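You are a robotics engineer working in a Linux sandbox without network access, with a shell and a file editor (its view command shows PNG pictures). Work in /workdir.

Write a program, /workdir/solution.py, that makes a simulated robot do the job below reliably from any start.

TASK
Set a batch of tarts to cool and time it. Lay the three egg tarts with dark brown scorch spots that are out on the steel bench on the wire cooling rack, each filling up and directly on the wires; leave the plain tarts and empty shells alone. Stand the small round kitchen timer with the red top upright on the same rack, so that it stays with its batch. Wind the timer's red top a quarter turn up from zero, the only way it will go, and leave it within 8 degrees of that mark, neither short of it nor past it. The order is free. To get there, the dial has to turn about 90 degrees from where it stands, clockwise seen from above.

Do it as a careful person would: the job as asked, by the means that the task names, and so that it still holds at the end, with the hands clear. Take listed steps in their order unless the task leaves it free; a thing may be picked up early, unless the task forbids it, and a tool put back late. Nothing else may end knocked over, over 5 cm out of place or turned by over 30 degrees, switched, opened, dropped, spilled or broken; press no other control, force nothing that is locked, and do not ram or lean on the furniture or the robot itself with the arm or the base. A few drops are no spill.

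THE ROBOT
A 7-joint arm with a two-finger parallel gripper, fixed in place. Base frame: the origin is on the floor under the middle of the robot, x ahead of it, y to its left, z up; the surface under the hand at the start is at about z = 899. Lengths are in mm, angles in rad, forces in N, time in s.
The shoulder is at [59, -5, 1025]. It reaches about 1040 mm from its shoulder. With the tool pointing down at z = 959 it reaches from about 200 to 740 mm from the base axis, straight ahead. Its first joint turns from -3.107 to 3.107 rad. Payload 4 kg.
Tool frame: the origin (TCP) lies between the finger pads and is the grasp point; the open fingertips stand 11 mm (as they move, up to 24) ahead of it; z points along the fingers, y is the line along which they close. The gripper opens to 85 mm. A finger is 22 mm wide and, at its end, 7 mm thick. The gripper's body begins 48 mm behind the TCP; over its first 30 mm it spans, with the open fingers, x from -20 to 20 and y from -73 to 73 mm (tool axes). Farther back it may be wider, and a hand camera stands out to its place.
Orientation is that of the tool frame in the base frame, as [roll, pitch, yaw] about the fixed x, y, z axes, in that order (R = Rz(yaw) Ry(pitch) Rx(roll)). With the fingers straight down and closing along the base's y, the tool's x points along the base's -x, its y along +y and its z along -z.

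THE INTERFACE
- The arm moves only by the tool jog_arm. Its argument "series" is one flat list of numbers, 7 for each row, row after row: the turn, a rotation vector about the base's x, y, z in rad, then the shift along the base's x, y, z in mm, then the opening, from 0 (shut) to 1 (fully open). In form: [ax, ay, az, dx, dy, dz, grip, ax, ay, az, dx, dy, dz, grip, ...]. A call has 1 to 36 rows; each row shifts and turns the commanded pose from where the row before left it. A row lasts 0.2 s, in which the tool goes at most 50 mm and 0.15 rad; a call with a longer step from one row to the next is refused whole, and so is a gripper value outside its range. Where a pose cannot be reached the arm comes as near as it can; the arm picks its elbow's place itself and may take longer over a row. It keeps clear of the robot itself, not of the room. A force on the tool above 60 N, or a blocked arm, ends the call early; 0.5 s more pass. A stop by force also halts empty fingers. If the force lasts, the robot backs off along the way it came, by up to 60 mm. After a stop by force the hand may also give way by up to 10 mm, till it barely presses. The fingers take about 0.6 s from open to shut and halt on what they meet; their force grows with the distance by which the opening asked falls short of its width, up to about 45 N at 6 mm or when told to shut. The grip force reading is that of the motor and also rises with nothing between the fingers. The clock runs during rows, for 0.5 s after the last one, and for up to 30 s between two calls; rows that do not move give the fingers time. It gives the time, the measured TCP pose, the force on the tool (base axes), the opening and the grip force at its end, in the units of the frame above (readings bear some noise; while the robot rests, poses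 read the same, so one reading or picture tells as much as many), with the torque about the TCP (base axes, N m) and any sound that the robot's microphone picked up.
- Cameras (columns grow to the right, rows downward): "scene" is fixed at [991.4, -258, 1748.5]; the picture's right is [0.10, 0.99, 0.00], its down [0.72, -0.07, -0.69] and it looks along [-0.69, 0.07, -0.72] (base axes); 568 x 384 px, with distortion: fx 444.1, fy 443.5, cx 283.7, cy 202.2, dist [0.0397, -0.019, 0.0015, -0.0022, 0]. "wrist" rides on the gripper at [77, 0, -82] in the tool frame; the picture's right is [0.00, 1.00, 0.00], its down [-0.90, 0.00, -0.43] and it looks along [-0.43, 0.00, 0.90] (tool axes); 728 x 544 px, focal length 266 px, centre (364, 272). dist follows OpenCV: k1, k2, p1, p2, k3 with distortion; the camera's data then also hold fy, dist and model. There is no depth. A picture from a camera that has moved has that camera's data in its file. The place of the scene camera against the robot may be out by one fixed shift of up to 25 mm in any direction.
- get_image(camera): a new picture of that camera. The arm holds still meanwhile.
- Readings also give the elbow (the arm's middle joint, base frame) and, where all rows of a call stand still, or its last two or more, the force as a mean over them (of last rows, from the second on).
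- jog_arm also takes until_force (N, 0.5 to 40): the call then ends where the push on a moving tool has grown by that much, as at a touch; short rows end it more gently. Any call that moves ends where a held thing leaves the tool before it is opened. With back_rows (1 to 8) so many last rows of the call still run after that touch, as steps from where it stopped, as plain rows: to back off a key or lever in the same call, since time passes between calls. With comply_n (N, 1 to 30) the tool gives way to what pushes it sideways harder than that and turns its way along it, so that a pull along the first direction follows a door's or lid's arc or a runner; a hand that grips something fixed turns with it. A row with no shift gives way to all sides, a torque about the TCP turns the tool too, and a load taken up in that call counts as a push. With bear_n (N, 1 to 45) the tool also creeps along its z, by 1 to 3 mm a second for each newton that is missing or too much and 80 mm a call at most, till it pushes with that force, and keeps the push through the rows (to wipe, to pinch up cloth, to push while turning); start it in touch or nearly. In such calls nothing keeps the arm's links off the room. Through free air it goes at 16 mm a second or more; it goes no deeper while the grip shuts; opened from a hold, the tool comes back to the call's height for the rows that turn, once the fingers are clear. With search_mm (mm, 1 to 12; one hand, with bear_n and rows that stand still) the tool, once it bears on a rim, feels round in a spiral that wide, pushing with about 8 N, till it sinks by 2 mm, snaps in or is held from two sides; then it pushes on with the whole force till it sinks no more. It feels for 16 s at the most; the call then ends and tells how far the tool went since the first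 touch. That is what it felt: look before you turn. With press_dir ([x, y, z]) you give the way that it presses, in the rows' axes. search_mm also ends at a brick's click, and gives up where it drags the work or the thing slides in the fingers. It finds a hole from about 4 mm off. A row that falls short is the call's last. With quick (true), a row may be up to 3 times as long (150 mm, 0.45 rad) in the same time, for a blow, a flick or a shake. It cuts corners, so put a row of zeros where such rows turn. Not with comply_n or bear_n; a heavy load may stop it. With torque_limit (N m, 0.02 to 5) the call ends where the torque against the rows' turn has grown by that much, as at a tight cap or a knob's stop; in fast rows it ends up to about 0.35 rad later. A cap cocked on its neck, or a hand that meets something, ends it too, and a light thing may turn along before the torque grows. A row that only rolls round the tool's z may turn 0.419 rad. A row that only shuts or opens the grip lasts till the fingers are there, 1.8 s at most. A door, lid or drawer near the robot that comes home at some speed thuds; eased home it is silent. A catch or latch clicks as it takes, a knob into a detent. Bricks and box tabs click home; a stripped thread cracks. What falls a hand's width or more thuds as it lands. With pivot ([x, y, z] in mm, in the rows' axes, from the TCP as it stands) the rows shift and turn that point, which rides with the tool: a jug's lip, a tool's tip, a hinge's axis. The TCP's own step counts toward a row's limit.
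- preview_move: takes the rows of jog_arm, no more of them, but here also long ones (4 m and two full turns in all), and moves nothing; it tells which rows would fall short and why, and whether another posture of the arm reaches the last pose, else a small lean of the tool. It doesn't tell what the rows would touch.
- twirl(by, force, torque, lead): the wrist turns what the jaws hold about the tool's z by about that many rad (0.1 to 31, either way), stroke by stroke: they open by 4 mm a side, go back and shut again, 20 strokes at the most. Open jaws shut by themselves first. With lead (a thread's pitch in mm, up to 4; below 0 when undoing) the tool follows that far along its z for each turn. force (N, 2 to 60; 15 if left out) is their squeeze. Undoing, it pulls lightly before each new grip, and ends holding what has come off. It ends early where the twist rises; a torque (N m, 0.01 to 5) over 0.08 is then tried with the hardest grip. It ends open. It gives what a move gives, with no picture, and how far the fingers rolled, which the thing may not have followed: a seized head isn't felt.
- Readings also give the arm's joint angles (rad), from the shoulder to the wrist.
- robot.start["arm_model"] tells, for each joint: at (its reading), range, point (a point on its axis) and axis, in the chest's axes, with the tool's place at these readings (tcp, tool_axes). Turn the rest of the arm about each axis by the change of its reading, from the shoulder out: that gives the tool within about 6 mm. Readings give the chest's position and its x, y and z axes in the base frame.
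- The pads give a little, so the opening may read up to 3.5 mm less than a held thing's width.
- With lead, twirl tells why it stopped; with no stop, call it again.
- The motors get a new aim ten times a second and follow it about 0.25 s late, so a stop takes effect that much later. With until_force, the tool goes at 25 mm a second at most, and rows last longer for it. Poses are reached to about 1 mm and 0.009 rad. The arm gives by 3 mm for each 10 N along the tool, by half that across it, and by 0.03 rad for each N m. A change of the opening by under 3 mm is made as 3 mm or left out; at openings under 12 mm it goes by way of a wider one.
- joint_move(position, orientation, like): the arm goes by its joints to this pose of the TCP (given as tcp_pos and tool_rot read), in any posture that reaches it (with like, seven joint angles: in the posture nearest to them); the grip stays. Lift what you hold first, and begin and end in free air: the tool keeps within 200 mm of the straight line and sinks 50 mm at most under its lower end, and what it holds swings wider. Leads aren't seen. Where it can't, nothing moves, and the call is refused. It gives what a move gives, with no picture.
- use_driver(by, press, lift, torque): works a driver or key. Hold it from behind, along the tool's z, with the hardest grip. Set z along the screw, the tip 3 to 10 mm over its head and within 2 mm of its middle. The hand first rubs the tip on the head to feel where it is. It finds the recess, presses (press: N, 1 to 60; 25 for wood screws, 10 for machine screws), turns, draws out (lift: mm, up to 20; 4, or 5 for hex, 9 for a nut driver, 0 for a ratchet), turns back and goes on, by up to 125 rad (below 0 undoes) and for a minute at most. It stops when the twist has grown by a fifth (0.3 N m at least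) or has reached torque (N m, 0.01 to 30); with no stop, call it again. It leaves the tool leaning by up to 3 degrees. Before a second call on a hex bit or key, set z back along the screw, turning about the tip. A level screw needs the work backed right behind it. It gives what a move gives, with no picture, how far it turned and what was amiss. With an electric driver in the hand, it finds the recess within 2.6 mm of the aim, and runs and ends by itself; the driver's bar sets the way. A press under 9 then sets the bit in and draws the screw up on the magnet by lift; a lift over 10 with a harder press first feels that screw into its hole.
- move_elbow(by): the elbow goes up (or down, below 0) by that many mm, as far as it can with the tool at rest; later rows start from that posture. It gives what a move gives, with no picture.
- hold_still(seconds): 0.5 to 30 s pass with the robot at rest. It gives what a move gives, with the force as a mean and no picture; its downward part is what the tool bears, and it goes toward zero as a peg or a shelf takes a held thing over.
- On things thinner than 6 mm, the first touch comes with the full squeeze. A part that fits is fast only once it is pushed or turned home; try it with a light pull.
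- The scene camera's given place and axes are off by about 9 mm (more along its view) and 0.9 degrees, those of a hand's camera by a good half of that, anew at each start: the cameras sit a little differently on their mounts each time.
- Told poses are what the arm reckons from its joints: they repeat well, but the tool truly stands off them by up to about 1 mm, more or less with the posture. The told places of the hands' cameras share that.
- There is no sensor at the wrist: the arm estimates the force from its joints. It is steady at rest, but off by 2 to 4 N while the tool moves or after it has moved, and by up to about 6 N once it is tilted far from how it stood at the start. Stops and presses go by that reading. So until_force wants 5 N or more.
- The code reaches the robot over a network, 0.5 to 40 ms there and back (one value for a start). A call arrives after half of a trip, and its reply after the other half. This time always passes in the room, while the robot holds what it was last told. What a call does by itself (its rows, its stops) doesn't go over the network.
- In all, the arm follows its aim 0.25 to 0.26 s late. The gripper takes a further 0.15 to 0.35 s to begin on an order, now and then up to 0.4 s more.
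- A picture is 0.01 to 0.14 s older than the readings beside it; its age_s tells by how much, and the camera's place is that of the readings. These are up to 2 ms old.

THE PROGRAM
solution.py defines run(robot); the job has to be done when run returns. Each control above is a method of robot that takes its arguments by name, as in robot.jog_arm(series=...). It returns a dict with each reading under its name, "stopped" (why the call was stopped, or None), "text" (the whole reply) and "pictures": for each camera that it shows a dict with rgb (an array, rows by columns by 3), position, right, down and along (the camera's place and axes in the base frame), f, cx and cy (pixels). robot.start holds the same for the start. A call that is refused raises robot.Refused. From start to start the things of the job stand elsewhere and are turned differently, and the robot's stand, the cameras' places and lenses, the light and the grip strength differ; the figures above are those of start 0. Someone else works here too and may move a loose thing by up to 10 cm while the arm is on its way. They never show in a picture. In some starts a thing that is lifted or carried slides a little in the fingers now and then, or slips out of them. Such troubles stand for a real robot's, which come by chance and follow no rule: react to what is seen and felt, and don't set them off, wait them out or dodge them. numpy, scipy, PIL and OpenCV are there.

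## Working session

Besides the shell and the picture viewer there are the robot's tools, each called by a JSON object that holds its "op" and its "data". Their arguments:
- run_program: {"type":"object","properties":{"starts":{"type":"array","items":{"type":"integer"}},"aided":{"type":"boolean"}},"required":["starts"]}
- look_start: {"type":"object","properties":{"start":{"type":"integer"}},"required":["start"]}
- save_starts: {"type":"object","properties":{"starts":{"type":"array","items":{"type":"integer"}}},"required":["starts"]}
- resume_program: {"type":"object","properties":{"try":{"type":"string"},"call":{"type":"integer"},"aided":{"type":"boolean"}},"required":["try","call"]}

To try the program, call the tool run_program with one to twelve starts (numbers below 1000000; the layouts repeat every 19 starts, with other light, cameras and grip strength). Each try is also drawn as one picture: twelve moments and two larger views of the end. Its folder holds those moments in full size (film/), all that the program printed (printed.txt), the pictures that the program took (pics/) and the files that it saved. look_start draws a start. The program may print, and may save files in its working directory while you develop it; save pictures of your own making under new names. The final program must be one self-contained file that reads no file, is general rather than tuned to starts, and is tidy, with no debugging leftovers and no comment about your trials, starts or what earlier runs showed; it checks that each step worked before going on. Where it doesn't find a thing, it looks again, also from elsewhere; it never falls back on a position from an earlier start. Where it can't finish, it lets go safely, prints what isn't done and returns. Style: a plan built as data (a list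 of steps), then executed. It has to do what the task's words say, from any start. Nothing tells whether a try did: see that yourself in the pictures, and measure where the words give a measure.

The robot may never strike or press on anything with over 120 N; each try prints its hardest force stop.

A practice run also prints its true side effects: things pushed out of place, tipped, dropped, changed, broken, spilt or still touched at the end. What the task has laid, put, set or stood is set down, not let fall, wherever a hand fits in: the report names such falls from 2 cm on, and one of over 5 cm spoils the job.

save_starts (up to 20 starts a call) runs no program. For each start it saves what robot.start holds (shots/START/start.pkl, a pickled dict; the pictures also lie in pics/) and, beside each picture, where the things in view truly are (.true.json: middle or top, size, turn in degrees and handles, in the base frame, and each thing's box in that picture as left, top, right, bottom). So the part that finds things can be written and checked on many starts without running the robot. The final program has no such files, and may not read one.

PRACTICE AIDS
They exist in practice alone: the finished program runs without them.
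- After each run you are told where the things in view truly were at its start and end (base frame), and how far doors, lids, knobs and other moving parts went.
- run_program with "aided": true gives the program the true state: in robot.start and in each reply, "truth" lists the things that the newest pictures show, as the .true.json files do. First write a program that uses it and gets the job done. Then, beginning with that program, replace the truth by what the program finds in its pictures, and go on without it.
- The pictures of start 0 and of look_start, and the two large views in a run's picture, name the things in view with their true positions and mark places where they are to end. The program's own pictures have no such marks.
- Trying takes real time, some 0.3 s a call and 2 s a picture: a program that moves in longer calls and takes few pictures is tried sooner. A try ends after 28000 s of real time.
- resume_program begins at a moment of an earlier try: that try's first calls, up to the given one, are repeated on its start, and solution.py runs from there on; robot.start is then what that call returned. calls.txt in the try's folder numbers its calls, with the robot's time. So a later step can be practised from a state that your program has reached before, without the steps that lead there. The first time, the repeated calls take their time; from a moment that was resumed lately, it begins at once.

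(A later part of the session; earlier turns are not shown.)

{"op": "run_program", "data": {"starts": [315809,813800,70274,201014,146675,468650,589776,312738,479825,781318,817595,41808]}}

```text
start 315809: the program ran to its end; ended at 189 s after 125 calls; force stops 0; side effects: none; picture: runs/048_start315809/film.png
truly, at the start (base frame, mm): portuguese egg tart middle [284.0, -314.0, 921.0], turned -160.0 degrees; cooling rack top [376.0, -49.0, 924.0], turned -99.0 degrees; portuguese egg tart middle [360.0, -497.0, 921.0], turned -36.0 degrees; portuguese egg tart middle [573.0, 207.0, 921.0], turned -143.0 degrees; kitchen timer middle [522.0, 356.0, 923.0], turned 163.0 degrees; dial middle [522.0, 356.0, 953.0], turned to 0.0 degrees (shut 0.0, open 355.0); pastry tool drawer middle [516.0, 274.0, 763.0], slid to 0.0 (shut 0.0, open 350.0); cooling rack middle [376.0, -49.0, 915.0], turned -99.0 degrees; mini oven temperature dial middle [732.0, 393.0, 1098.0], turned to 0.0 degrees (shut 0.0, open 270.0); mini oven timer dial middle [732.0, 393.0, 999.0], turned to 0.0 degrees (shut 0.0, open 270.0); fork-crimped curry puff middle [752.0, 204.0, 938.0], turned -97.0 degrees
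truly, at the end (base frame, mm): portuguese egg tart middle [413.0, -175.0, 939.0], turned -179.0 degrees; cooling rack top [377.0, -49.0, 924.0], turned -99.0 degrees; portuguese egg tart middle [323.0, -105.0, 939.0], turned -53.0 degrees; portuguese egg tart middle [449.0, 58.0, 939.0], turned -174.0 degrees; kitchen timer middle [431.0, -60.0, 941.0], turned 111.0 degrees; dial middle [431.0, -60.0, 971.0], turned to 88.9 degrees (shut 0.0, open 355.0); cooling rack middle [377.0, -49.0, 915.0], turned -99.0 degrees; pastry brush middle [648.0, -24.0, 913.0], turned -97.0 degrees; kitchen scale tare button middle [684.0, -218.0, 925.0], slid to -0.0 (shut 0.0, open 2.0)
truly, parts that move: dial turns from 0 (shut) to 355 (open) degrees: 0 at the start, 0 to 89.9 on the way, 88.9 at the end; pastry tool drawer slides from 0 (shut) to 350 (open) mm: 0 at the start, 0 to 0 on the way, 0 at the end; mini oven temperature dial turns from 0 (shut) to 270 (open) degrees: 0 at the start, 0 to 0 on the way, 0 at the end; mini oven timer dial turns from 0 (shut) to 270 (open) degrees: 0 at the start, 0 to 0 on the way, 0 at the end; kitchen scale tare button slides from 0 (shut) to 2 (open) mm: -0 at the start, -0 to -0 on the way, -0 at the end; stationery drawer slides from 0 (shut) to 350 (open) mm: 0 at the start, 0 to 0 on the way, 0 at the end; mini oven door turns from 0 (shut) to 88 (open) degrees: -0 at the start, -0 to -0 on the way, -0 at the end
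Done; the dial reads 89 degrees.
J |q3| 0.93 |q5| 1.57 q6 0.51..1.92 |q7| 2.33 q4 2.29

start 813800: the program ran to its end; ended at 199 s after 125 calls; force stops 0; side effects: none; picture: runs/048_start813800/film.png
truly, at the start (base frame, mm): portuguese egg tart middle [102.0, -593.0, 906.0], turned 122.0 degrees; cooling rack top [343.0, -355.0, 909.0], turned 50.0 degrees; portuguese egg tart middle [39.0, -681.0, 906.0], turned -165.0 degrees; portuguese egg tart middle [642.0, -148.0, 906.0], turned 21.0 degrees; kitchen timer middle [762.0, -47.0, 908.0], turned 136.0 degrees; dial middle [762.0, -47.0, 938.0], turned to 0.0 degrees (shut 0.0, open 355.0); cooling rack middle [343.0, -355.0, 900.0], turned 50.0 degrees; stationery drawer middle [196.0, -542.0, 748.0], slid to 0.0 (shut 0.0, open 350.0)
truly, at the end (base frame, mm): portuguese egg tart middle [314.0, -482.0, 924.0], turned 107.0 degrees; cooling rack top [343.0, -355.0, 909.0], turned 50.0 degrees; portuguese egg tart middle [228.0, -435.0, 924.0], turned 170.0 degrees; portuguese egg tart middle [463.0, -300.0, 924.0], turned 29.0 degrees; kitchen timer middle [389.0, -390.0, 926.0], turned 126.0 degrees; dial middle [389.0, -390.0, 956.0], turned to 87.5 degrees (shut 0.0, open 355.0); cooling rack middle [343.0, -355.0, 900.0], turned 50.0 degrees; pastry brush middle [498.0, -526.0, 898.0], turned -136.0 degrees; egg wash bowl middle [609.0, -579.0, 914.0], turned -136.0 degrees
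truly, parts that move: dial turns from 0 (shut) to 355 (open) degrees: 0 at the start, 0 to 89.2 on the way, 87.5 at the end; stationery drawer slides from 0 (shut) to 350 (open) mm: 0 at the start, 0 to 0 on the way, 0 at the end; mini oven temperature dial turns from 0 (shut) to 270 (open) degrees: 0 at the start, 0 to 0 on the way, 0 at the end; mini oven timer dial turns from 0 (shut) to 270 (open) degrees: 0 at the start, 0 to 0 on the way, 0 at the end; mini oven door turns from 0 (shut) to 88 (open) degrees: -0 at the start, -0 to -0 on the way, -0 at the end; kitchen scale tare button slides from 0 (shut) to 2 (open) mm: -0 at the start, -0 to -0 on the way, -0 at the end
Done; the dial reads 88 degrees.
J |q3| 1.00 |q5| 0.64 q6 0.46..1.91 |q7| 2.22 q4 1.93

start 70274: the program ran to its end; ended at 222 s after 149 calls; force stops 0; side effects: none; picture: runs/048_start70274/film.png
truly, at the start (base frame, mm): portuguese egg tart middle [539.0, -364.0, 915.0], turned 34.0 degrees; cooling rack top [492.0, -23.0, 918.0], turned -88.0 degrees; portuguese egg tart middle [497.0, -529.0, 915.0], turned -165.0 degrees; portuguese egg tart middle [368.0, 468.0, 915.0], turned 163.0 degrees; kitchen timer middle [540.0, 535.0, 917.0], turned 135.0 degrees; dial middle [540.0, 535.0, 947.0], turned to 0.0 degrees (shut 0.0, open 355.0); pastry tool drawer middle [517.0, 340.0, 757.0], slid to 0.0 (shut 0.0, open 350.0); mini oven temperature dial middle [712.0, 490.0, 1092.0], turned to 0.0 degrees (shut 0.0, open 270.0)
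truly, at the end (base frame, mm): portuguese egg tart middle [552.0, -138.0, 933.0], turned 17.0 degrees; cooling rack top [492.0, -23.0, 918.0], turned -88.0 degrees; portuguese egg tart middle [449.0, -86.0, 933.0], turned 179.0 degrees; portuguese egg tart middle [544.0, 97.0, 933.0], turned 173.0 degrees; kitchen timer middle [547.0, -20.0, 935.0], turned 146.0 degrees; dial middle [547.0, -20.0, 965.0], turned to 88.2 degrees (shut 0.0, open 355.0); cooling rack middle [492.0, -23.0, 909.0], turned -88.0 degrees; pastry brush middle [696.0, 6.0, 907.0], turned -88.0 degrees; kitchen scale tare button middle [761.0, -179.0, 919.0], slid to -0.0 (shut 0.0, open 2.0); egg wash bowl middle [809.0, 52.0, 923.0], turned -88.0 degrees
truly, parts that move: dial turns from 0 (shut) to 355 (open) degrees: 0 at the start, 0 to 89.5 on the way, 88.2 at the end; pastry tool drawer slides from 0 (shut) to 350 (open) mm: 0 at the start, 0 to 0 on the way, 0 at the end; mini oven temperature dial turns from 0 (shut) to 270 (open) degrees: 0 at the start, 0 to 0 on the way, 0 at the end; kitchen scale tare button slides from 0 (shut) to 2 (open) mm: -0 at the start, -0 to -0 on the way, -0 at the end; stationery drawer slides from 0 (shut) to 350 (open) mm: 0 at the start, 0 to 0 on the way, 0 at the end; four-tart box lid turns from 0 (shut) to 115 (open) degrees: 87.7 at the start, 87.7 to 87.7 on the way, 87.7 at the end; mini oven timer dial turns from 0 (shut) to 270 (open) degrees: 0 at the start, 0 to 0 on the way, 0 at the end; mini oven door turns from 0 (shut) to 88 (open) degrees: -0 at the start, -0 to -0 on the way, -0 at the end
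put a timer on the rack: the timer is not between the fingers
Done; the dial reads 88 degrees.
J |q3| 0.78 |q5| 0.59 q6 0.35..1.92 |q7| 2.22 q4 2.25

start 201014: the program ran to its end; ended at 197 s after 125 calls; force stops 0; side effects: none; picture: runs/048_start201014/film.png
truly, at the start (base frame, mm): portuguese egg tart middle [413.0, -343.0, 908.0], turned 110.0 degrees; cooling rack top [519.0, -74.0, 910.0], turned 90.0 degrees; portuguese egg tart middle [445.0, -577.0, 908.0], turned 66.0 degrees; portuguese egg tart middle [523.0, 294.0, 908.0], turned 1.0 degrees; kitchen timer middle [607.0, 247.0, 909.0], turned 1.0 degrees; dial middle [607.0, 247.0, 940.0], turned to 0.0 degrees (shut 0.0, open 355.0); cooling rack middle [519.0, -74.0, 901.0], turned 90.0 degrees; pastry brush middle [727.0, -90.0, 899.0], turned -93.0 degrees; stationery drawer middle [550.0, -268.0, 750.0], slid to 0.0 (shut 0.0, open 350.0); tongs middle [684.0, -426.0, 907.0], turned -93.0 degrees; kitchen scale tare button middle [776.0, -280.0, 911.0], slid to -0.0 (shut 0.0, open 2.0)
truly, at the end (base frame, mm): portuguese egg tart middle [571.0, -187.0, 926.0], turned 93.0 degrees; cooling rack top [519.0, -74.0, 910.0], turned 90.0 degrees; portuguese egg tart middle [476.0, -206.0, 926.0], turned 57.0 degrees; portuguese egg tart middle [568.0, 48.0, 926.0], turned 40.0 degrees; kitchen timer middle [567.0, -69.0, 927.0], turned -4.0 degrees; dial middle [567.0, -69.0, 958.0], turned to 94.8 degrees (shut 0.0, open 355.0); cooling rack middle [519.0, -74.0, 901.0], turned 90.0 degrees; pastry brush middle [727.0, -90.0, 899.0], turned -93.0 degrees; egg wash bowl middle [844.0, -53.0, 915.0], turned -93.0 degrees; kitchen scale tare button middle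 [776.0, -280.0, 911.0], slid to -0.0 (shut 0.0, open 2.0); fork-crimped curry puff middle [815.0, 145.0, 925.0], turned -93.0 degrees
truly, parts that move: dial turns from 0 (shut) to 355 (open) degrees: 0 at the start, 0 to 95.8 on the way, 94.8 at the end; stationery drawer slides from 0 (shut) to 350 (open) mm: 0 at the start, 0 to 0 on the way, 0 at the end; kitchen scale tare button slides from 0 (shut) to 2 (open) mm: -0 at the start, -0 to -0 on the way, -0 at the end; mini oven door turns from 0 (shut) to 88 (open) degrees: -0 at the start, -0 to -0 on the way, -0 at the end
Done; the dial reads 96 degrees.
J |q3| 0.79 |q5| 0.45 q6 0.67..1.92 |q7| 2.15 q4 1.90

start 146675: the program ran to its end; ended at 185 s after 124 calls; force stops 0; side effects: none; picture: runs/048_start146675/film.png
truly, at the start (base frame, mm): portuguese egg tart middle [404.0, -349.0, 918.0], turned -92.0 degrees; cooling rack top [405.0, -57.0, 920.0], turned -94.0 degrees; portuguese egg tart middle [355.0, -509.0, 918.0], turned 170.0 degrees; portuguese egg tart middle [351.0, 284.0, 918.0], turned 19.0 degrees; kitchen timer middle [531.0, 235.0, 920.0], turned -3.0 degrees; dial middle [531.0, 235.0, 950.0], turned to 0.0 degrees (shut 0.0, open 355.0); mini oven temperature dial middle [715.0, 401.0, 1095.0], turned to 0.0 degrees (shut 0.0, open 270.0); fork-crimped curry puff middle [702.0, 185.0, 935.0], turned -94.0 degrees; mini oven timer dial middle [715.0, 401.0, 996.0], turned to 0.0 degrees (shut 0.0, open 270.0); cooling rack middle [405.0, -57.0, 911.0], turned -94.0 degrees; pastry tool drawer middle [506.0, 272.0, 760.0], slid to 0.0 (shut 0.0, open 350.0); floured pastry board middle [702.0, 183.0, 913.0], turned -94.0 degrees
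truly, at the end (base frame, mm): portuguese egg tart middle [447.0, -182.0, 936.0], turned -113.0 degrees; cooling rack top [405.0, -57.0, 920.0], turned -94.0 degrees; portuguese egg tart middle [351.0, -116.0, 936.0], turned 152.0 degrees; portuguese egg tart middle [468.0, 55.0, 936.0], turned 47.0 degrees; kitchen timer middle [457.0, -62.0, 938.0], turned -42.0 degrees; dial middle [457.0, -62.0, 968.0], turned to 89.9 degrees (shut 0.0, open 355.0); cooling rack middle [405.0, -57.0, 911.0], turned -94.0 degrees; pastry brush middle [611.0, -48.0, 909.0], turned -94.0 degrees; kitchen scale tare button middle [657.0, -240.0, 921.0], slid to -0.0 (shut 0.0, open 2.0); egg wash bowl middle [728.0, -14.0, 925.0], turned -94.0 degrees
truly, parts that move: dial turns from 0 (shut) to 355 (open) degrees: 0 at the start, 0 to 91.2 on the way, 89.9 at the end; mini oven temperature dial turns from 0 (shut) to 270 (open) degrees: 0 at the start, 0 to 0 on the way, 0 at the end; mini oven timer dial turns from 0 (shut) to 270 (open) degrees: 0 at the start, 0 to 0 on the way, 0 at the end; pastry tool drawer slides from 0 (shut) to 350 (open) mm: 0 at the start, 0 to 0 on the way, 0 at the end; kitchen scale tare button slides from 0 (shut) to 2 (open) mm: -0 at the start, -0 to -0 on the way, -0 at the end; stationery drawer slides from 0 (shut) to 350 (open) mm: 0 at the start, 0 to 0 on the way, 0 at the end
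Done; the dial reads 90 degrees.
J |q3| 0.80 |q5| 1.09 q6 0.55..1.92 |q7| 2.27 q4 2.29

start 468650: the program ran to its end; ended at 198 s after 130 calls; force stops 0; side effects: none; picture: runs/048_start468650/film.png
truly, at the start (base frame, mm): portuguese egg tart middle [39.0, -636.0, 915.0], turned 155.0 degrees; cooling rack top [324.0, -362.0, 918.0], turned -134.0 degrees; portuguese egg tart middle [205.0, -614.0, 915.0], turned -170.0 degrees; portuguese egg tart middle [484.0, -40.0, 915.0], turned 140.0 degrees; kitchen timer middle [699.0, -165.0, 917.0], turned 66.0 degrees; dial middle [699.0, -165.0, 947.0], turned to 0.0 degrees (shut 0.0, open 355.0); cooling rack middle [324.0, -362.0, 909.0], turned -134.0 degrees; stationery drawer middle [220.0, -522.0, 757.0], slid to 0.0 (shut 0.0, open 350.0); tongs middle [233.0, -713.0, 914.0], turned -134.0 degrees
truly, at the end (base frame, mm): portuguese egg tart middle [247.0, -375.0, 933.0], turned 136.0 degrees; cooling rack top [324.0, -362.0, 917.0], turned -134.0 degrees; portuguese egg tart middle [281.0, -486.0, 933.0], turned 171.0 degrees; portuguese egg tart middle [446.0, -314.0, 933.0], turned 146.0 degrees; kitchen timer middle [363.0, -399.0, 935.0], turned 75.0 degrees; dial middle [363.0, -399.0, 965.0], turned to 92.7 degrees (shut 0.0, open 355.0); cooling rack middle [324.0, -362.0, 908.0], turned -134.0 degrees; pastry brush middle [487.0, -488.0, 906.0], turned -134.0 degrees; kitchen scale tare button middle [398.0, -664.0, 919.0], slid to -0.0 (shut 0.0, open 2.0); egg wash bowl middle [599.0, -538.0, 923.0], turned -134.0 degrees
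truly, parts that move: dial turns from 0 (shut) to 355 (open) degrees: 0 at the start, 0 to 93.8 on the way, 92.7 at the end; stationery drawer slides from 0 (shut) to 350 (open) mm: 0 at the start, 0 to 0 on the way, 0 at the end; mini oven timer dial turns from 0 (shut) to 270 (open) degrees: 0 at the start, 0 to 0 on the way, 0 at the end; kitchen scale tare button slides from 0 (shut) to 2 (open) mm: -0 at the start, -0 to -0 on the way, -0 at the end; four-tart box lid turns from 0 (shut) to 115 (open) degrees: 103.6 at the start, 103.6 to 103.6 on the way, 103.6 at the end; mini oven door turns from 0 (shut) to 88 (open) degrees: -0 at the start, -0 to -0 on the way, -0 at the end; mini oven temperature dial turns from 0 (shut) to 270 (open) degrees: 0 at the start, 0 to 0 on the way, 0 at the end
Done; the dial reads 93 degrees.
J |q3| 1.29 |q5| 1.22 q6 -0.27..1.92 |q7| 2.27 q4 2.29

start 589776: the program ran to its end; ended at 212 s after 134 calls; force stops 0; side effects: none; picture: runs/048_start589776/film.png
truly, at the start (base frame, mm): portuguese egg tart middle [29.0, -681.0, 912.0], turned 82.0 degrees; cooling rack top [279.0, -316.0, 915.0], turned -113.0 degrees; portuguese egg tart middle [75.0, -568.0, 912.0], turned 172.0 degrees; portuguese egg tart middle [478.0, 22.0, 912.0], turned 165.0 degrees; kitchen timer middle [712.0, -88.0, 914.0], turned 42.0 degrees; dial middle [712.0, -88.0, 945.0], turned to 0.0 degrees (shut 0.0, open 355.0); cooling rack middle [279.0, -316.0, 906.0], turned -113.0 degrees; tongs middle [295.0, -689.0, 912.0], turned -128.0 degrees; pastry brush middle [524.0, -439.0, 904.0], turned -128.0 degrees; kitchen scale tare button middle [454.0, -623.0, 916.0], slid to -0.0 (shut 0.0, open 2.0)
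truly, at the end (base frame, mm): portuguese egg tart middle [193.0, -420.0, 930.0], turned 78.0 degrees; cooling rack top [279.0, -316.0, 915.0], turned -113.0 degrees; portuguese egg tart middle [287.0, -439.0, 930.0], turned 150.0 degrees; portuguese egg tart middle [377.0, -221.0, 930.0], turned 172.0 degrees; kitchen timer middle [333.0, -331.0, 932.0], turned -4.0 degrees; dial middle [333.0, -331.0, 963.0], turned to 89.1 degrees (shut 0.0, open 355.0); cooling rack middle [279.0, -316.0, 906.0], turned -113.0 degrees; pastry brush middle [524.0, -439.0, 904.0], turned -128.0 degrees
truly, parts that move: dial turns from 0 (shut) to 355 (open) degrees: 0 at the start, 0 to 90.2 on the way, 89.1 at the end; kitchen scale tare button slides from 0 (shut) to 2 (open) mm: -0 at the start, -0 to -0 on the way, -0 at the end; mini oven temperature dial turns from 0 (shut) to 270 (open) degrees: 0 at the start, 0 to 0 on the way, 0 at the end; mini oven timer dial turns from 0 (shut) to 270 (open) degrees: 0 at the start, 0 to 0 on the way, 0 at the end; mini oven door turns from 0 (shut) to 88 (open) degrees: -0 at the start, -0 to -0 on the way, -0 at the end
Done; the dial reads 88 degrees.
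J |q3| 1.69 |q5| 1.49 q6 0.49..1.91 |q7| 2.26 q4 2.37

start 312738: the program ran to its end; ended at 196 s after 125 calls; force stops 0; side effects: none; picture: runs/048_start312738/film.png
truly, at the start (base frame, mm): portuguese egg tart middle [387.0, -410.0, 911.0], turned 177.0 degrees; cooling rack top [525.0, -78.0, 914.0], turned -96.0 degrees; portuguese egg tart middle [407.0, -568.0, 911.0], turned -36.0 degrees; portuguese egg tart middle [453.0, 258.0, 911.0], turned 86.0 degrees; kitchen timer middle [453.0, 364.0, 913.0], turned 176.0 degrees; dial middle [453.0, 364.0, 943.0], turned to 0.0 degrees (shut 0.0, open 355.0); cooling rack middle [525.0, -78.0, 905.0], turned -96.0 degrees; fork-crimped curry puff middle [829.0, 155.0, 928.0], turned -96.0 degrees; pastry tool drawer middle [559.0, 255.0, 753.0], slid to 0.0 (shut 0.0, open 350.0)
truly, at the end (base frame, mm): portuguese egg tart middle [569.0, -204.0, 929.0], turned 162.0 degrees; cooling rack top [525.0, -78.0, 914.0], turned -96.0 degrees; portuguese egg tart middle [475.0, -138.0, 929.0], turned -50.0 degrees; portuguese egg tart middle [593.0, 31.0, 929.0], turned 140.0 degrees; kitchen timer middle [582.0, -87.0, 931.0], turned 166.0 degrees; dial middle [582.0, -87.0, 961.0], turned to 86.8 degrees (shut 0.0, open 355.0); cooling rack middle [525.0, -78.0, 905.0], turned -96.0 degrees; pastry brush middle [731.0, -76.0, 903.0], turned -96.0 degrees; kitchen scale tare button middle [772.0, -268.0, 915.0], slid to -0.0 (shut 0.0, open 2.0)
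truly, parts that move: dial turns from 0 (shut) to 355 (open) degrees: 0 at the start, 0 to 88.4 on the way, 86.8 at the end; pastry tool drawer slides from 0 (shut) to 350 (open) mm: 0 at the start, 0 to 0 on the way, 0 at the end; mini oven timer dial turns from 0 (shut) to 270 (open) degrees: 0 at the start, 0 to 0 on the way, 0 at the end; kitchen scale tare button slides from 0 (shut) to 2 (open) mm: -0 at the start, -0 to -0 on the way, -0 at the end
Done; the dial reads 88 degrees.
J |q3| 0.79 |q5| 0.64 q6 0.67..1.91 |q7| 2.19 q4 1.99

start 479825: the program ran to its end; ended at 203 s after 124 calls; force stops 0; side effects: none; picture: runs/048_start479825/film.png
truly, at the start (base frame, mm): portuguese egg tart middle [33.0, -655.0, 910.0], turned -131.0 degrees; cooling rack top [341.0, -352.0, 913.0], turned 46.0 degrees; portuguese egg tart middle [198.0, -673.0, 910.0], turned 118.0 degrees; portuguese egg tart middle [645.0, -53.0, 910.0], turned 46.0 degrees; kitchen timer middle [703.0, -289.0, 912.0], turned -172.0 degrees; dial middle [703.0, -289.0, 942.0], turned to 0.0 degrees (shut 0.0, open 355.0); cooling rack middle [341.0, -352.0, 904.0], turned 46.0 degrees
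truly, at the end (base frame, mm): portuguese egg tart middle [220.0, -419.0, 928.0], turned -151.0 degrees; cooling rack top [341.0, -352.0, 913.0], turned 46.0 degrees; portuguese egg tart middle [302.0, -475.0, 928.0], turned 118.0 degrees; portuguese egg tart middle [465.0, -300.0, 928.0], turned 57.0 degrees; kitchen timer middle [381.0, -387.0, 930.0], turned 166.0 degrees; dial middle [381.0, -387.0, 960.0], turned to 89.3 degrees (shut 0.0, open 355.0); cooling rack middle [341.0, -352.0, 904.0], turned 46.0 degrees; pastry brush middle [521.0, -560.0, 902.0], turned -139.0 degrees
truly, parts that move: dial turns from 0 (shut) to 355 (open) degrees: 0 at the start, 0 to 91 on the way, 89.3 at the end; stationery drawer slides from 0 (shut) to 350 (open) mm: 0 at the start, 0 to 0 on the way, 0 at the end; kitchen scale tare button slides from 0 (shut) to 2 (open) mm: -0 at the start, -0 to -0 on the way, -0 at the end; mini oven timer dial turns from 0 (shut) to 270 (open) degrees: 0 at the start, 0 to 0 on the way, 0 at the end; mini oven door turns from 0 (shut) to 88 (open) degrees: -0 at the start, -0 to -0 on the way, -0 at the end
Done; the dial reads 90 degrees.
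J |q3| 1.31 |q5| 1.89 q6 -0.32..1.91 |q7| 2.25 q4 2.29

start 781318: the program ran to its end; ended at 206 s after 126 calls; force stops 0; side effects: none; picture: runs/048_start781318/film.png
truly, at the start (base frame, mm): portuguese egg tart middle [16.0, -590.0, 914.0], turned -137.0 degrees; cooling rack top [338.0, -349.0, 917.0], turned -131.0 degrees; portuguese egg tart middle [194.0, -639.0, 914.0], turned -14.0 degrees; portuguese egg tart middle [650.0, 78.0, 914.0], turned -155.0 degrees; kitchen timer middle [615.0, -98.0, 916.0], turned -155.0 degrees; dial middle [615.0, -98.0, 946.0], turned to 0.0 degrees (shut 0.0, open 355.0); cooling rack middle [338.0, -349.0, 908.0], turned -131.0 degrees
truly, at the end (base frame, mm): portuguese egg tart middle [452.0, -298.0, 932.0], turned -105.0 degrees; cooling rack top [338.0, -349.0, 917.0], turned -131.0 degrees; portuguese egg tart middle [297.0, -476.0, 932.0], turned -33.0 degrees; portuguese egg tart middle [341.0, -274.0, 932.0], turned -159.0 degrees; kitchen timer middle [374.0, -385.0, 934.0], turned -172.0 degrees; dial middle [374.0, -385.0, 964.0], turned to 86.7 degrees (shut 0.0, open 355.0); cooling rack middle [338.0, -349.0, 908.0], turned -131.0 degrees; pastry brush middle [507.0, -466.0, 906.0], turned -131.0 degrees; kitchen scale tare button middle [429.0, -646.0, 918.0], slid to -0.0 (shut 0.0, open 2.0); egg wash bowl middle [622.0, -509.0, 922.0], turned -131.0 degrees
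truly, parts that move: dial turns from 0 (shut) to 355 (open) degrees: 0 at the start, 0 to 88.7 on the way, 86.7 at the end; mini oven temperature dial turns from 0 (shut) to 270 (open) degrees: 0 at the start, 0 to 0 on the way, 0 at the end; mini oven timer dial turns from 0 (shut) to 270 (open) degrees: 0 at the start, 0 to 0 on the way, 0 at the end; kitchen scale tare button slides from 0 (shut) to 2 (open) mm: -0 at the start, -0 to -0 on the way, -0 at the end; stationery drawer slides from 0 (shut) to 350 (open) mm: 0 at the start, 0 to 0 on the way, 0 at the end
Done; the dial reads 87 degrees.
J |q3| 1.10 |q5| 0.96 q6 0.64..1.92 |q7| 2.21 q4 1.89

start 817595: the program ran to its end; ended at 227 s after 139 calls; force stops 0; side effects: none; picture: runs/048_start817595/film.png
truly, at the start (base frame, mm): portuguese egg tart middle [12.0, -656.0, 919.0], turned -165.0 degrees; cooling rack top [267.0, -338.0, 922.0], turned -137.0 degrees; portuguese egg tart middle [163.0, -799.0, 919.0], turned 130.0 degrees; portuguese egg tart middle [562.0, 1.0, 919.0], turned 13.0 degrees; kitchen timer middle [573.0, -149.0, 921.0], turned -32.0 degrees; dial middle [573.0, -149.0, 951.0], turned to 0.0 degrees (shut 0.0, open 355.0); cooling rack middle [267.0, -338.0, 913.0], turned -137.0 degrees; tongs middle [160.0, -685.0, 919.0], turned -137.0 degrees; pastry brush middle [424.0, -472.0, 911.0], turned -137.0 degrees; kitchen scale tare button middle [328.0, -644.0, 923.0], slid to -0.0 (shut 0.0, open 2.0); stationery drawer middle [168.0, -532.0, 761.0], slid to 0.0 (shut 0.0, open 350.0)
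truly, at the end (base frame, mm): portuguese egg tart middle [218.0, -460.0, 937.0], turned 155.0 degrees; cooling rack top [267.0, -338.0, 922.0], turned -137.0 degrees; portuguese egg tart middle [194.0, -350.0, 937.0], turned 150.0 degrees; portuguese egg tart middle [392.0, -298.0, 937.0], turned 14.0 degrees; kitchen timer middle [304.0, -379.0, 939.0], turned -82.0 degrees; dial middle [304.0, -379.0, 969.0], turned to 87.6 degrees (shut 0.0, open 355.0); cooling rack middle [267.0, -338.0, 913.0], turned -137.0 degrees; pastry brush middle [424.0, -472.0, 911.0], turned -137.0 degrees; kitchen scale tare button middle [328.0, -644.0, 923.0], slid to -0.0 (shut 0.0, open 2.0); egg wash bowl middle [534.0, -527.0, 927.0], turned -137.0 degrees
truly, parts that move: dial turns from 0 (shut) to 355 (open) degrees: 0 at the start, 0 to 88.8 on the way, 87.6 at the end; kitchen scale tare button slides from 0 (shut) to 2 (open) mm: -0 at the start, -0 to -0 on the way, -0 at the end; stationery drawer slides from 0 (shut) to 350 (open) mm: 0 at the start, 0 to 0 on the way, 0 at the end; mini oven temperature dial turns from 0 (shut) to 270 (open) degrees: 0 at the start, 0 to 0 on the way, 0 at the end; mini oven timer dial turns from 0 (shut) to 270 (open) degrees: 0 at the start, 0 to 0 on the way, 0 at the end; mini oven door turns from 0 (shut) to 88 (open) degrees: -0 at the start, -0 to -0 on the way, -0 at the end; four-tart box lid turns from 0 (shut) to 115 (open) degrees: 98 at the start, 98 to 98 on the way, 98 at the end
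put a timer on the rack: the timer has moved
Done; the dial reads 88 degrees.
J |q3| 0.87 |q5| 1.55 q6 0.51..1.92 |q7| 2.31 q4 2.33

start 41808: the program ran to its end; ended at 212 s after 130 calls; force stops 0; side effects: none; picture: runs/048_start41808/film.png
truly, at the start (base frame, mm): portuguese egg tart middle [152.0, -617.0, 914.0], turned -143.0 degrees; cooling rack top [342.0, -268.0, 917.0], turned -135.0 degrees; portuguese egg tart middle [20.0, -667.0, 914.0], turned -67.0 degrees; portuguese egg tart middle [651.0, -188.0, 914.0], turned 72.0 degrees; kitchen timer middle [544.0, 6.0, 916.0], turned 95.0 degrees; dial middle [544.0, 6.0, 946.0], turned to 0.0 degrees (shut 0.0, open 355.0); cooling rack middle [342.0, -268.0, 908.0], turned -135.0 degrees; tongs middle [212.0, -686.0, 914.0], turned -136.0 degrees; stationery drawer middle [215.0, -528.0, 756.0], slid to 0.0 (shut 0.0, open 350.0); pastry brush middle [475.0, -471.0, 906.0], turned -136.0 degrees
truly, at the end (base frame, mm): portuguese egg tart middle [296.0, -393.0, 932.0], turned -127.0 degrees; cooling rack top [342.0, -268.0, 917.0], turned -135.0 degrees; portuguese egg tart middle [215.0, -334.0, 932.0], turned -85.0 degrees; portuguese egg tart middle [463.0, -228.0, 932.0], turned 74.0 degrees; kitchen timer middle [377.0, -308.0, 934.0], turned 88.0 degrees; dial middle [377.0, -308.0, 964.0], turned to 89.6 degrees (shut 0.0, open 355.0); cooling rack middle [342.0, -268.0, 908.0], turned -135.0 degrees; pastry brush middle [475.0, -471.0, 906.0], turned -136.0 degrees; egg wash bowl middle [585.0, -525.0, 922.0], turned -136.0 degrees; fork-crimped curry puff middle [700.0, -361.0, 931.0], turned -136.0 degrees
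truly, parts that move: dial turns from 0 (shut) to 355 (open) degrees: 0 at the start, 0 to 90.7 on the way, 89.6 at the end; stationery drawer slides from 0 (shut) to 350 (open) mm: 0 at the start, 0 to 0 on the way, 0 at the end; mini oven temperature dial turns from 0 (shut) to 270 (open) degrees: 0 at the start, 0 to 0 on the way, 0 at the end; mini oven timer dial turns from 0 (shut) to 270 (open) degrees: 0 at the start, 0 to 0 on the way, 0 at the end; kitchen scale tare button slides from 0 (shut) to 2 (open) mm: -0 at the start, -0 to -0 on the way, -0 at the end; mini oven door turns from 0 (shut) to 88 (open) degrees: -0 at the start, -0 to -0 on the way, -0 at the end
Done; the dial reads 90 degrees.
J |q3| 1.01 |q5| 2.28 q6 0.26..1.92 |q7| 2.69 q4 2.40
```

```bash
cd /workdir && grep -B7 -A12 "timer is not between" runs/048_start70274/dbg.txt | cut -c1-190; echo; grep -B4 -A8 "timer has moved" runs/048_start817595/dbg.txt | cut -c1-190; grep -h "fit timer" runs/048*/dbg.txt | awk '{print $NF}' | sort | head -12 | tr '\n' ' '; grep -h slide_in runs/048*/dbg.txt | awk '{print $NF}' | tr '\n' ' '
```

```text
 114.6    . inspect_rack () -> None (timer[542.7 535.8 899. ], tart[449.4 -86.  918.8], tart[545.4  95.1 918.8], tart[ 551.8 -138.5  918.8])
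 114.6 put a tart on the rack: done
 122.1    . line_up (timer[542.7 535.8 899. ]) -> (timer[540.1 535.6 901.7], P[540.1 535.6 937.7] y2 t25 s0) bench 901.1
 125.7    . fit timer [ 0.3 -0.1 -0.3] q0.55
 127.8    . grip (50.00) -> None gap 61.2 sq 32.4 at [539.2 535.5 939.1]
 133.1    . choose_way (timer, 0.44) -> (path30 zmax0, P[545.2 -20.9 957.1] y-2 t25 s0) bench 901.1
 135.6    ! t 135.6 stopped in row 9: the held thing left the tool; the commande [501.2 370.1 978.7] [0.2, -0.1, 3.3] gap 50.4 sq 0.9
 136.3 put a timer on the rack: the timer is not between the fingers
 138.1    . grip (85.00) -> None gap 85.2 sq 0.0 at [501.1 369.7 978.8]
 144.0    . find_rack  -> R[493.2 -22.3 919.1] 1.6 
 144.0    . inspect_rack () -> None (timer[525.  376.6 901.5], tart[450.  -85.8 919.1], tart[545.8  95.7 919.1], tart[ 552.4 -138.   919.1])
 150.3    . line_up (timer[525.  376.6 901.5]) -> (timer[524.9 376.6 901.1], P[524.9 376.6 937.1] y2 t0 s0) bench 901.1
 153.8    . fit timer [-0.   0.2 -0.3] q0.53
 155.9    . grip (50.00) -> None gap 61.6 sq 32.9 at [525.4 376.5 937.3]
 161.2    . choose_way (timer, 0.00) -> (path23 zmax22, P[545.2 -20.9 955.3] y-2 t0 s0) bench 901.1
 163.8    . slide_in_hand  -> 0.00 
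 165.3    . slide_in_hand  -> 0.00 
 169.2    . slide_in_hand  -> -0.00 
 169.2    . rack_has_moved  -> False 
 173.0    . grip (85.00) -> None gap 85.2 sq 0.1 at [545.3 -20.  953.7]

  25.9    . survey () -> None (tart[563.9  -0.2 899. ], timer[ 574.2 -149.4  899. ], tart[  10.  -659.3  899. ], tart[ 164.3 -804.2  899. ])
  25.9 find the rack, the tarts and the timer: done
  36.8    . line_up (timer[ 574.2 -149.4  899. ]) -> (timer[ 572.9 -149.   904.3], P[ 572.9 -149.   940.3] y-46 t15 s0) bench 904.0
  40.3    . fit timer [0. 0. 0.] q0.00
  40.3 put a timer on the rack: the timer has moved
  41.9    . grip (85.00) -> None gap 85.1 sq 0.1 at [ 572.5 -148.6  941. ]
  50.8    . find_rack  -> R[ 266.7 -338.5  922.1] -46.7 
  50.8    . inspect_rack () -> None (tart[563.9  -0.2 899. ], tart[ 164.3 -804.2  899. ], timer[ 594.6 -204.   904.4], tart[  11.  -656.9  904.1])
  57.5    . line_up (timer[ 594.6 -204.   904.4]) -> (timer[ 594.8 -204.1  903.6], P[ 594.8 -204.1  939.6] y-46 t45 s0) bench 903.9
  61.2    . fit timer [ 0.6 -0.3  0.7] q0.73
  63.1    . grip (50.00) -> None gap 61.6 sq 44.1 at [ 594.6 -204.2  940.2]
  68.9    . choose_way (timer, 0.79) -> (path17 zmax0, P[ 302.3 -376.4  958.2] y-87 t45 s0) bench 903.9
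  70.8    . slide_in_hand  -> -0.00 
q0.00 q0.53 q0.55 q0.62 q0.63 q0.65 q0.65 q0.73 q0.73 q0.77 q0.83 q0.90 -0.00 -0.00 -0.00 -0.00 -0.00 -0.00 -0.00 -0.00 -0.00 -0.00 -0.00 -0.00 -0.00 -0.00 2.00 -0.00 -0.00 -0.00 2.00 2.00 4.00 -0.00 -0.00 2.00 0.00 0.00 -0.00 -0.00 -0.00 -0.00 -0.00 -0.00 -0.00 -0.00 -0.00 -0.00 
```

```bash
cd /workdir && cat runs/03[4579]*/dbg.txt runs/048*/dbg.txt | grep choose_way | sed -E 's/.*choose_way \((\w+).*(zmax[0-9]+).*/\1 \2/' | sort | uniq -c;  grep choose_way runs/03[4579]*/dbg.txt runs/048*/dbg.txt | grep -v zmax0 | cut -c1-150
```

```text
    170 tart zmax0
     44 timer zmax0
     16 timer zmax22
runs/034_start59/dbg.txt: 134.3    . choose_way (timer, 0.44) -> (path29 zmax22, P[ 355.  -451.2  959.7] y-57 t25 s0) bench 905.5
runs/034_start59/dbg.txt: 156.6    . choose_way (timer, 0.26) -> (path22 zmax22, P[ 355.  -451.2  960.1] y-57 t15 s0) bench 905.4
runs/034_start67/dbg.txt: 107.8    . choose_way (timer, 0.44) -> (path23 zmax22, P[424.5 -58.2 961.4] y-39 t25 s0) bench 906.2
runs/034_start68/dbg.txt: 139.9    . choose_way (timer, 0.44) -> (path30 zmax22, P[ 383.1 -385.8  946.3] y-50 t25 s0) bench 891.3
runs/034_start69/dbg.txt: 139.4    . choose_way (timer, 0.44) -> (path29 zmax22, P[544.5 -19.7 955.8] y-2 t25 s0) bench 900.6
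runs/035_start72/dbg.txt: 421.5    . choose_way (timer, 0.79) -> (path21 zmax22, P[ 370.2 -391.4  954.7] y-97 t45 s0) bench 901.4
runs/037_start1017/dbg.txt: 107.5    . choose_way (timer, 0.44) -> (path23 zmax22, P[425.6 -59.5 961.7] y21 t25 s0) bench 906.1
runs/037_start1056/dbg.txt: 144.1    . choose_way (timer, 0.44) -> (path27 zmax22, P[ 379.5 -384.7  945.9] y-50 t25 s0) bench 891.7
runs/037_start72/dbg.txt: 150.5    . choose_way (timer, 0.79) -> (path22 zmax22, P[ 368.7 -393.8  955.3] y-82 t45 s0) bench 900.8
runs/039_start3107/dbg.txt: 102.3    . choose_way (timer, 0.44) -> (path23 zmax22, P[425.2 -57.  960.3] y-39 t25 s0) bench 905.8
runs/039_start3108/dbg.txt: 126.6    . choose_way (timer, 0.44) -> (path26 zmax22, P[ 385.7 -382.   945.9] y-50 t25 s0) bench 891.3
runs/039_start3109/dbg.txt: 144.4    . choose_way (timer, 0.44) -> (path29 zmax22, P[544.8 -21.5 955.9] y-3 t25 s0) bench 900.6
runs/039_start3112/dbg.txt: 131.0    . choose_way (timer, 0.79) -> (path22 zmax22, P[ 361.9 -398.2  955.2] y-68 t45 s0) bench 900.3
runs/048_start315809/dbg.txt:  97.8    . choose_way (timer, 0.61) -> (path23 zmax22, P[427.9 -58.  961.2] y-54 t35 s0) bench 906.0
runs/048_start70274/dbg.txt: 161.2    . choose_way (timer, 0.00) -> (path23 zmax22, P[545.2 -20.9 955.3] y-2 t0 s0) bench 901.1
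runs/048_start813800/dbg.txt: 134.6    . choose_way (timer, 0.44) -> (path27 zmax22, P[ 384.9 -387.7  945.4] y-50 t25 s0) bench 891.1
```

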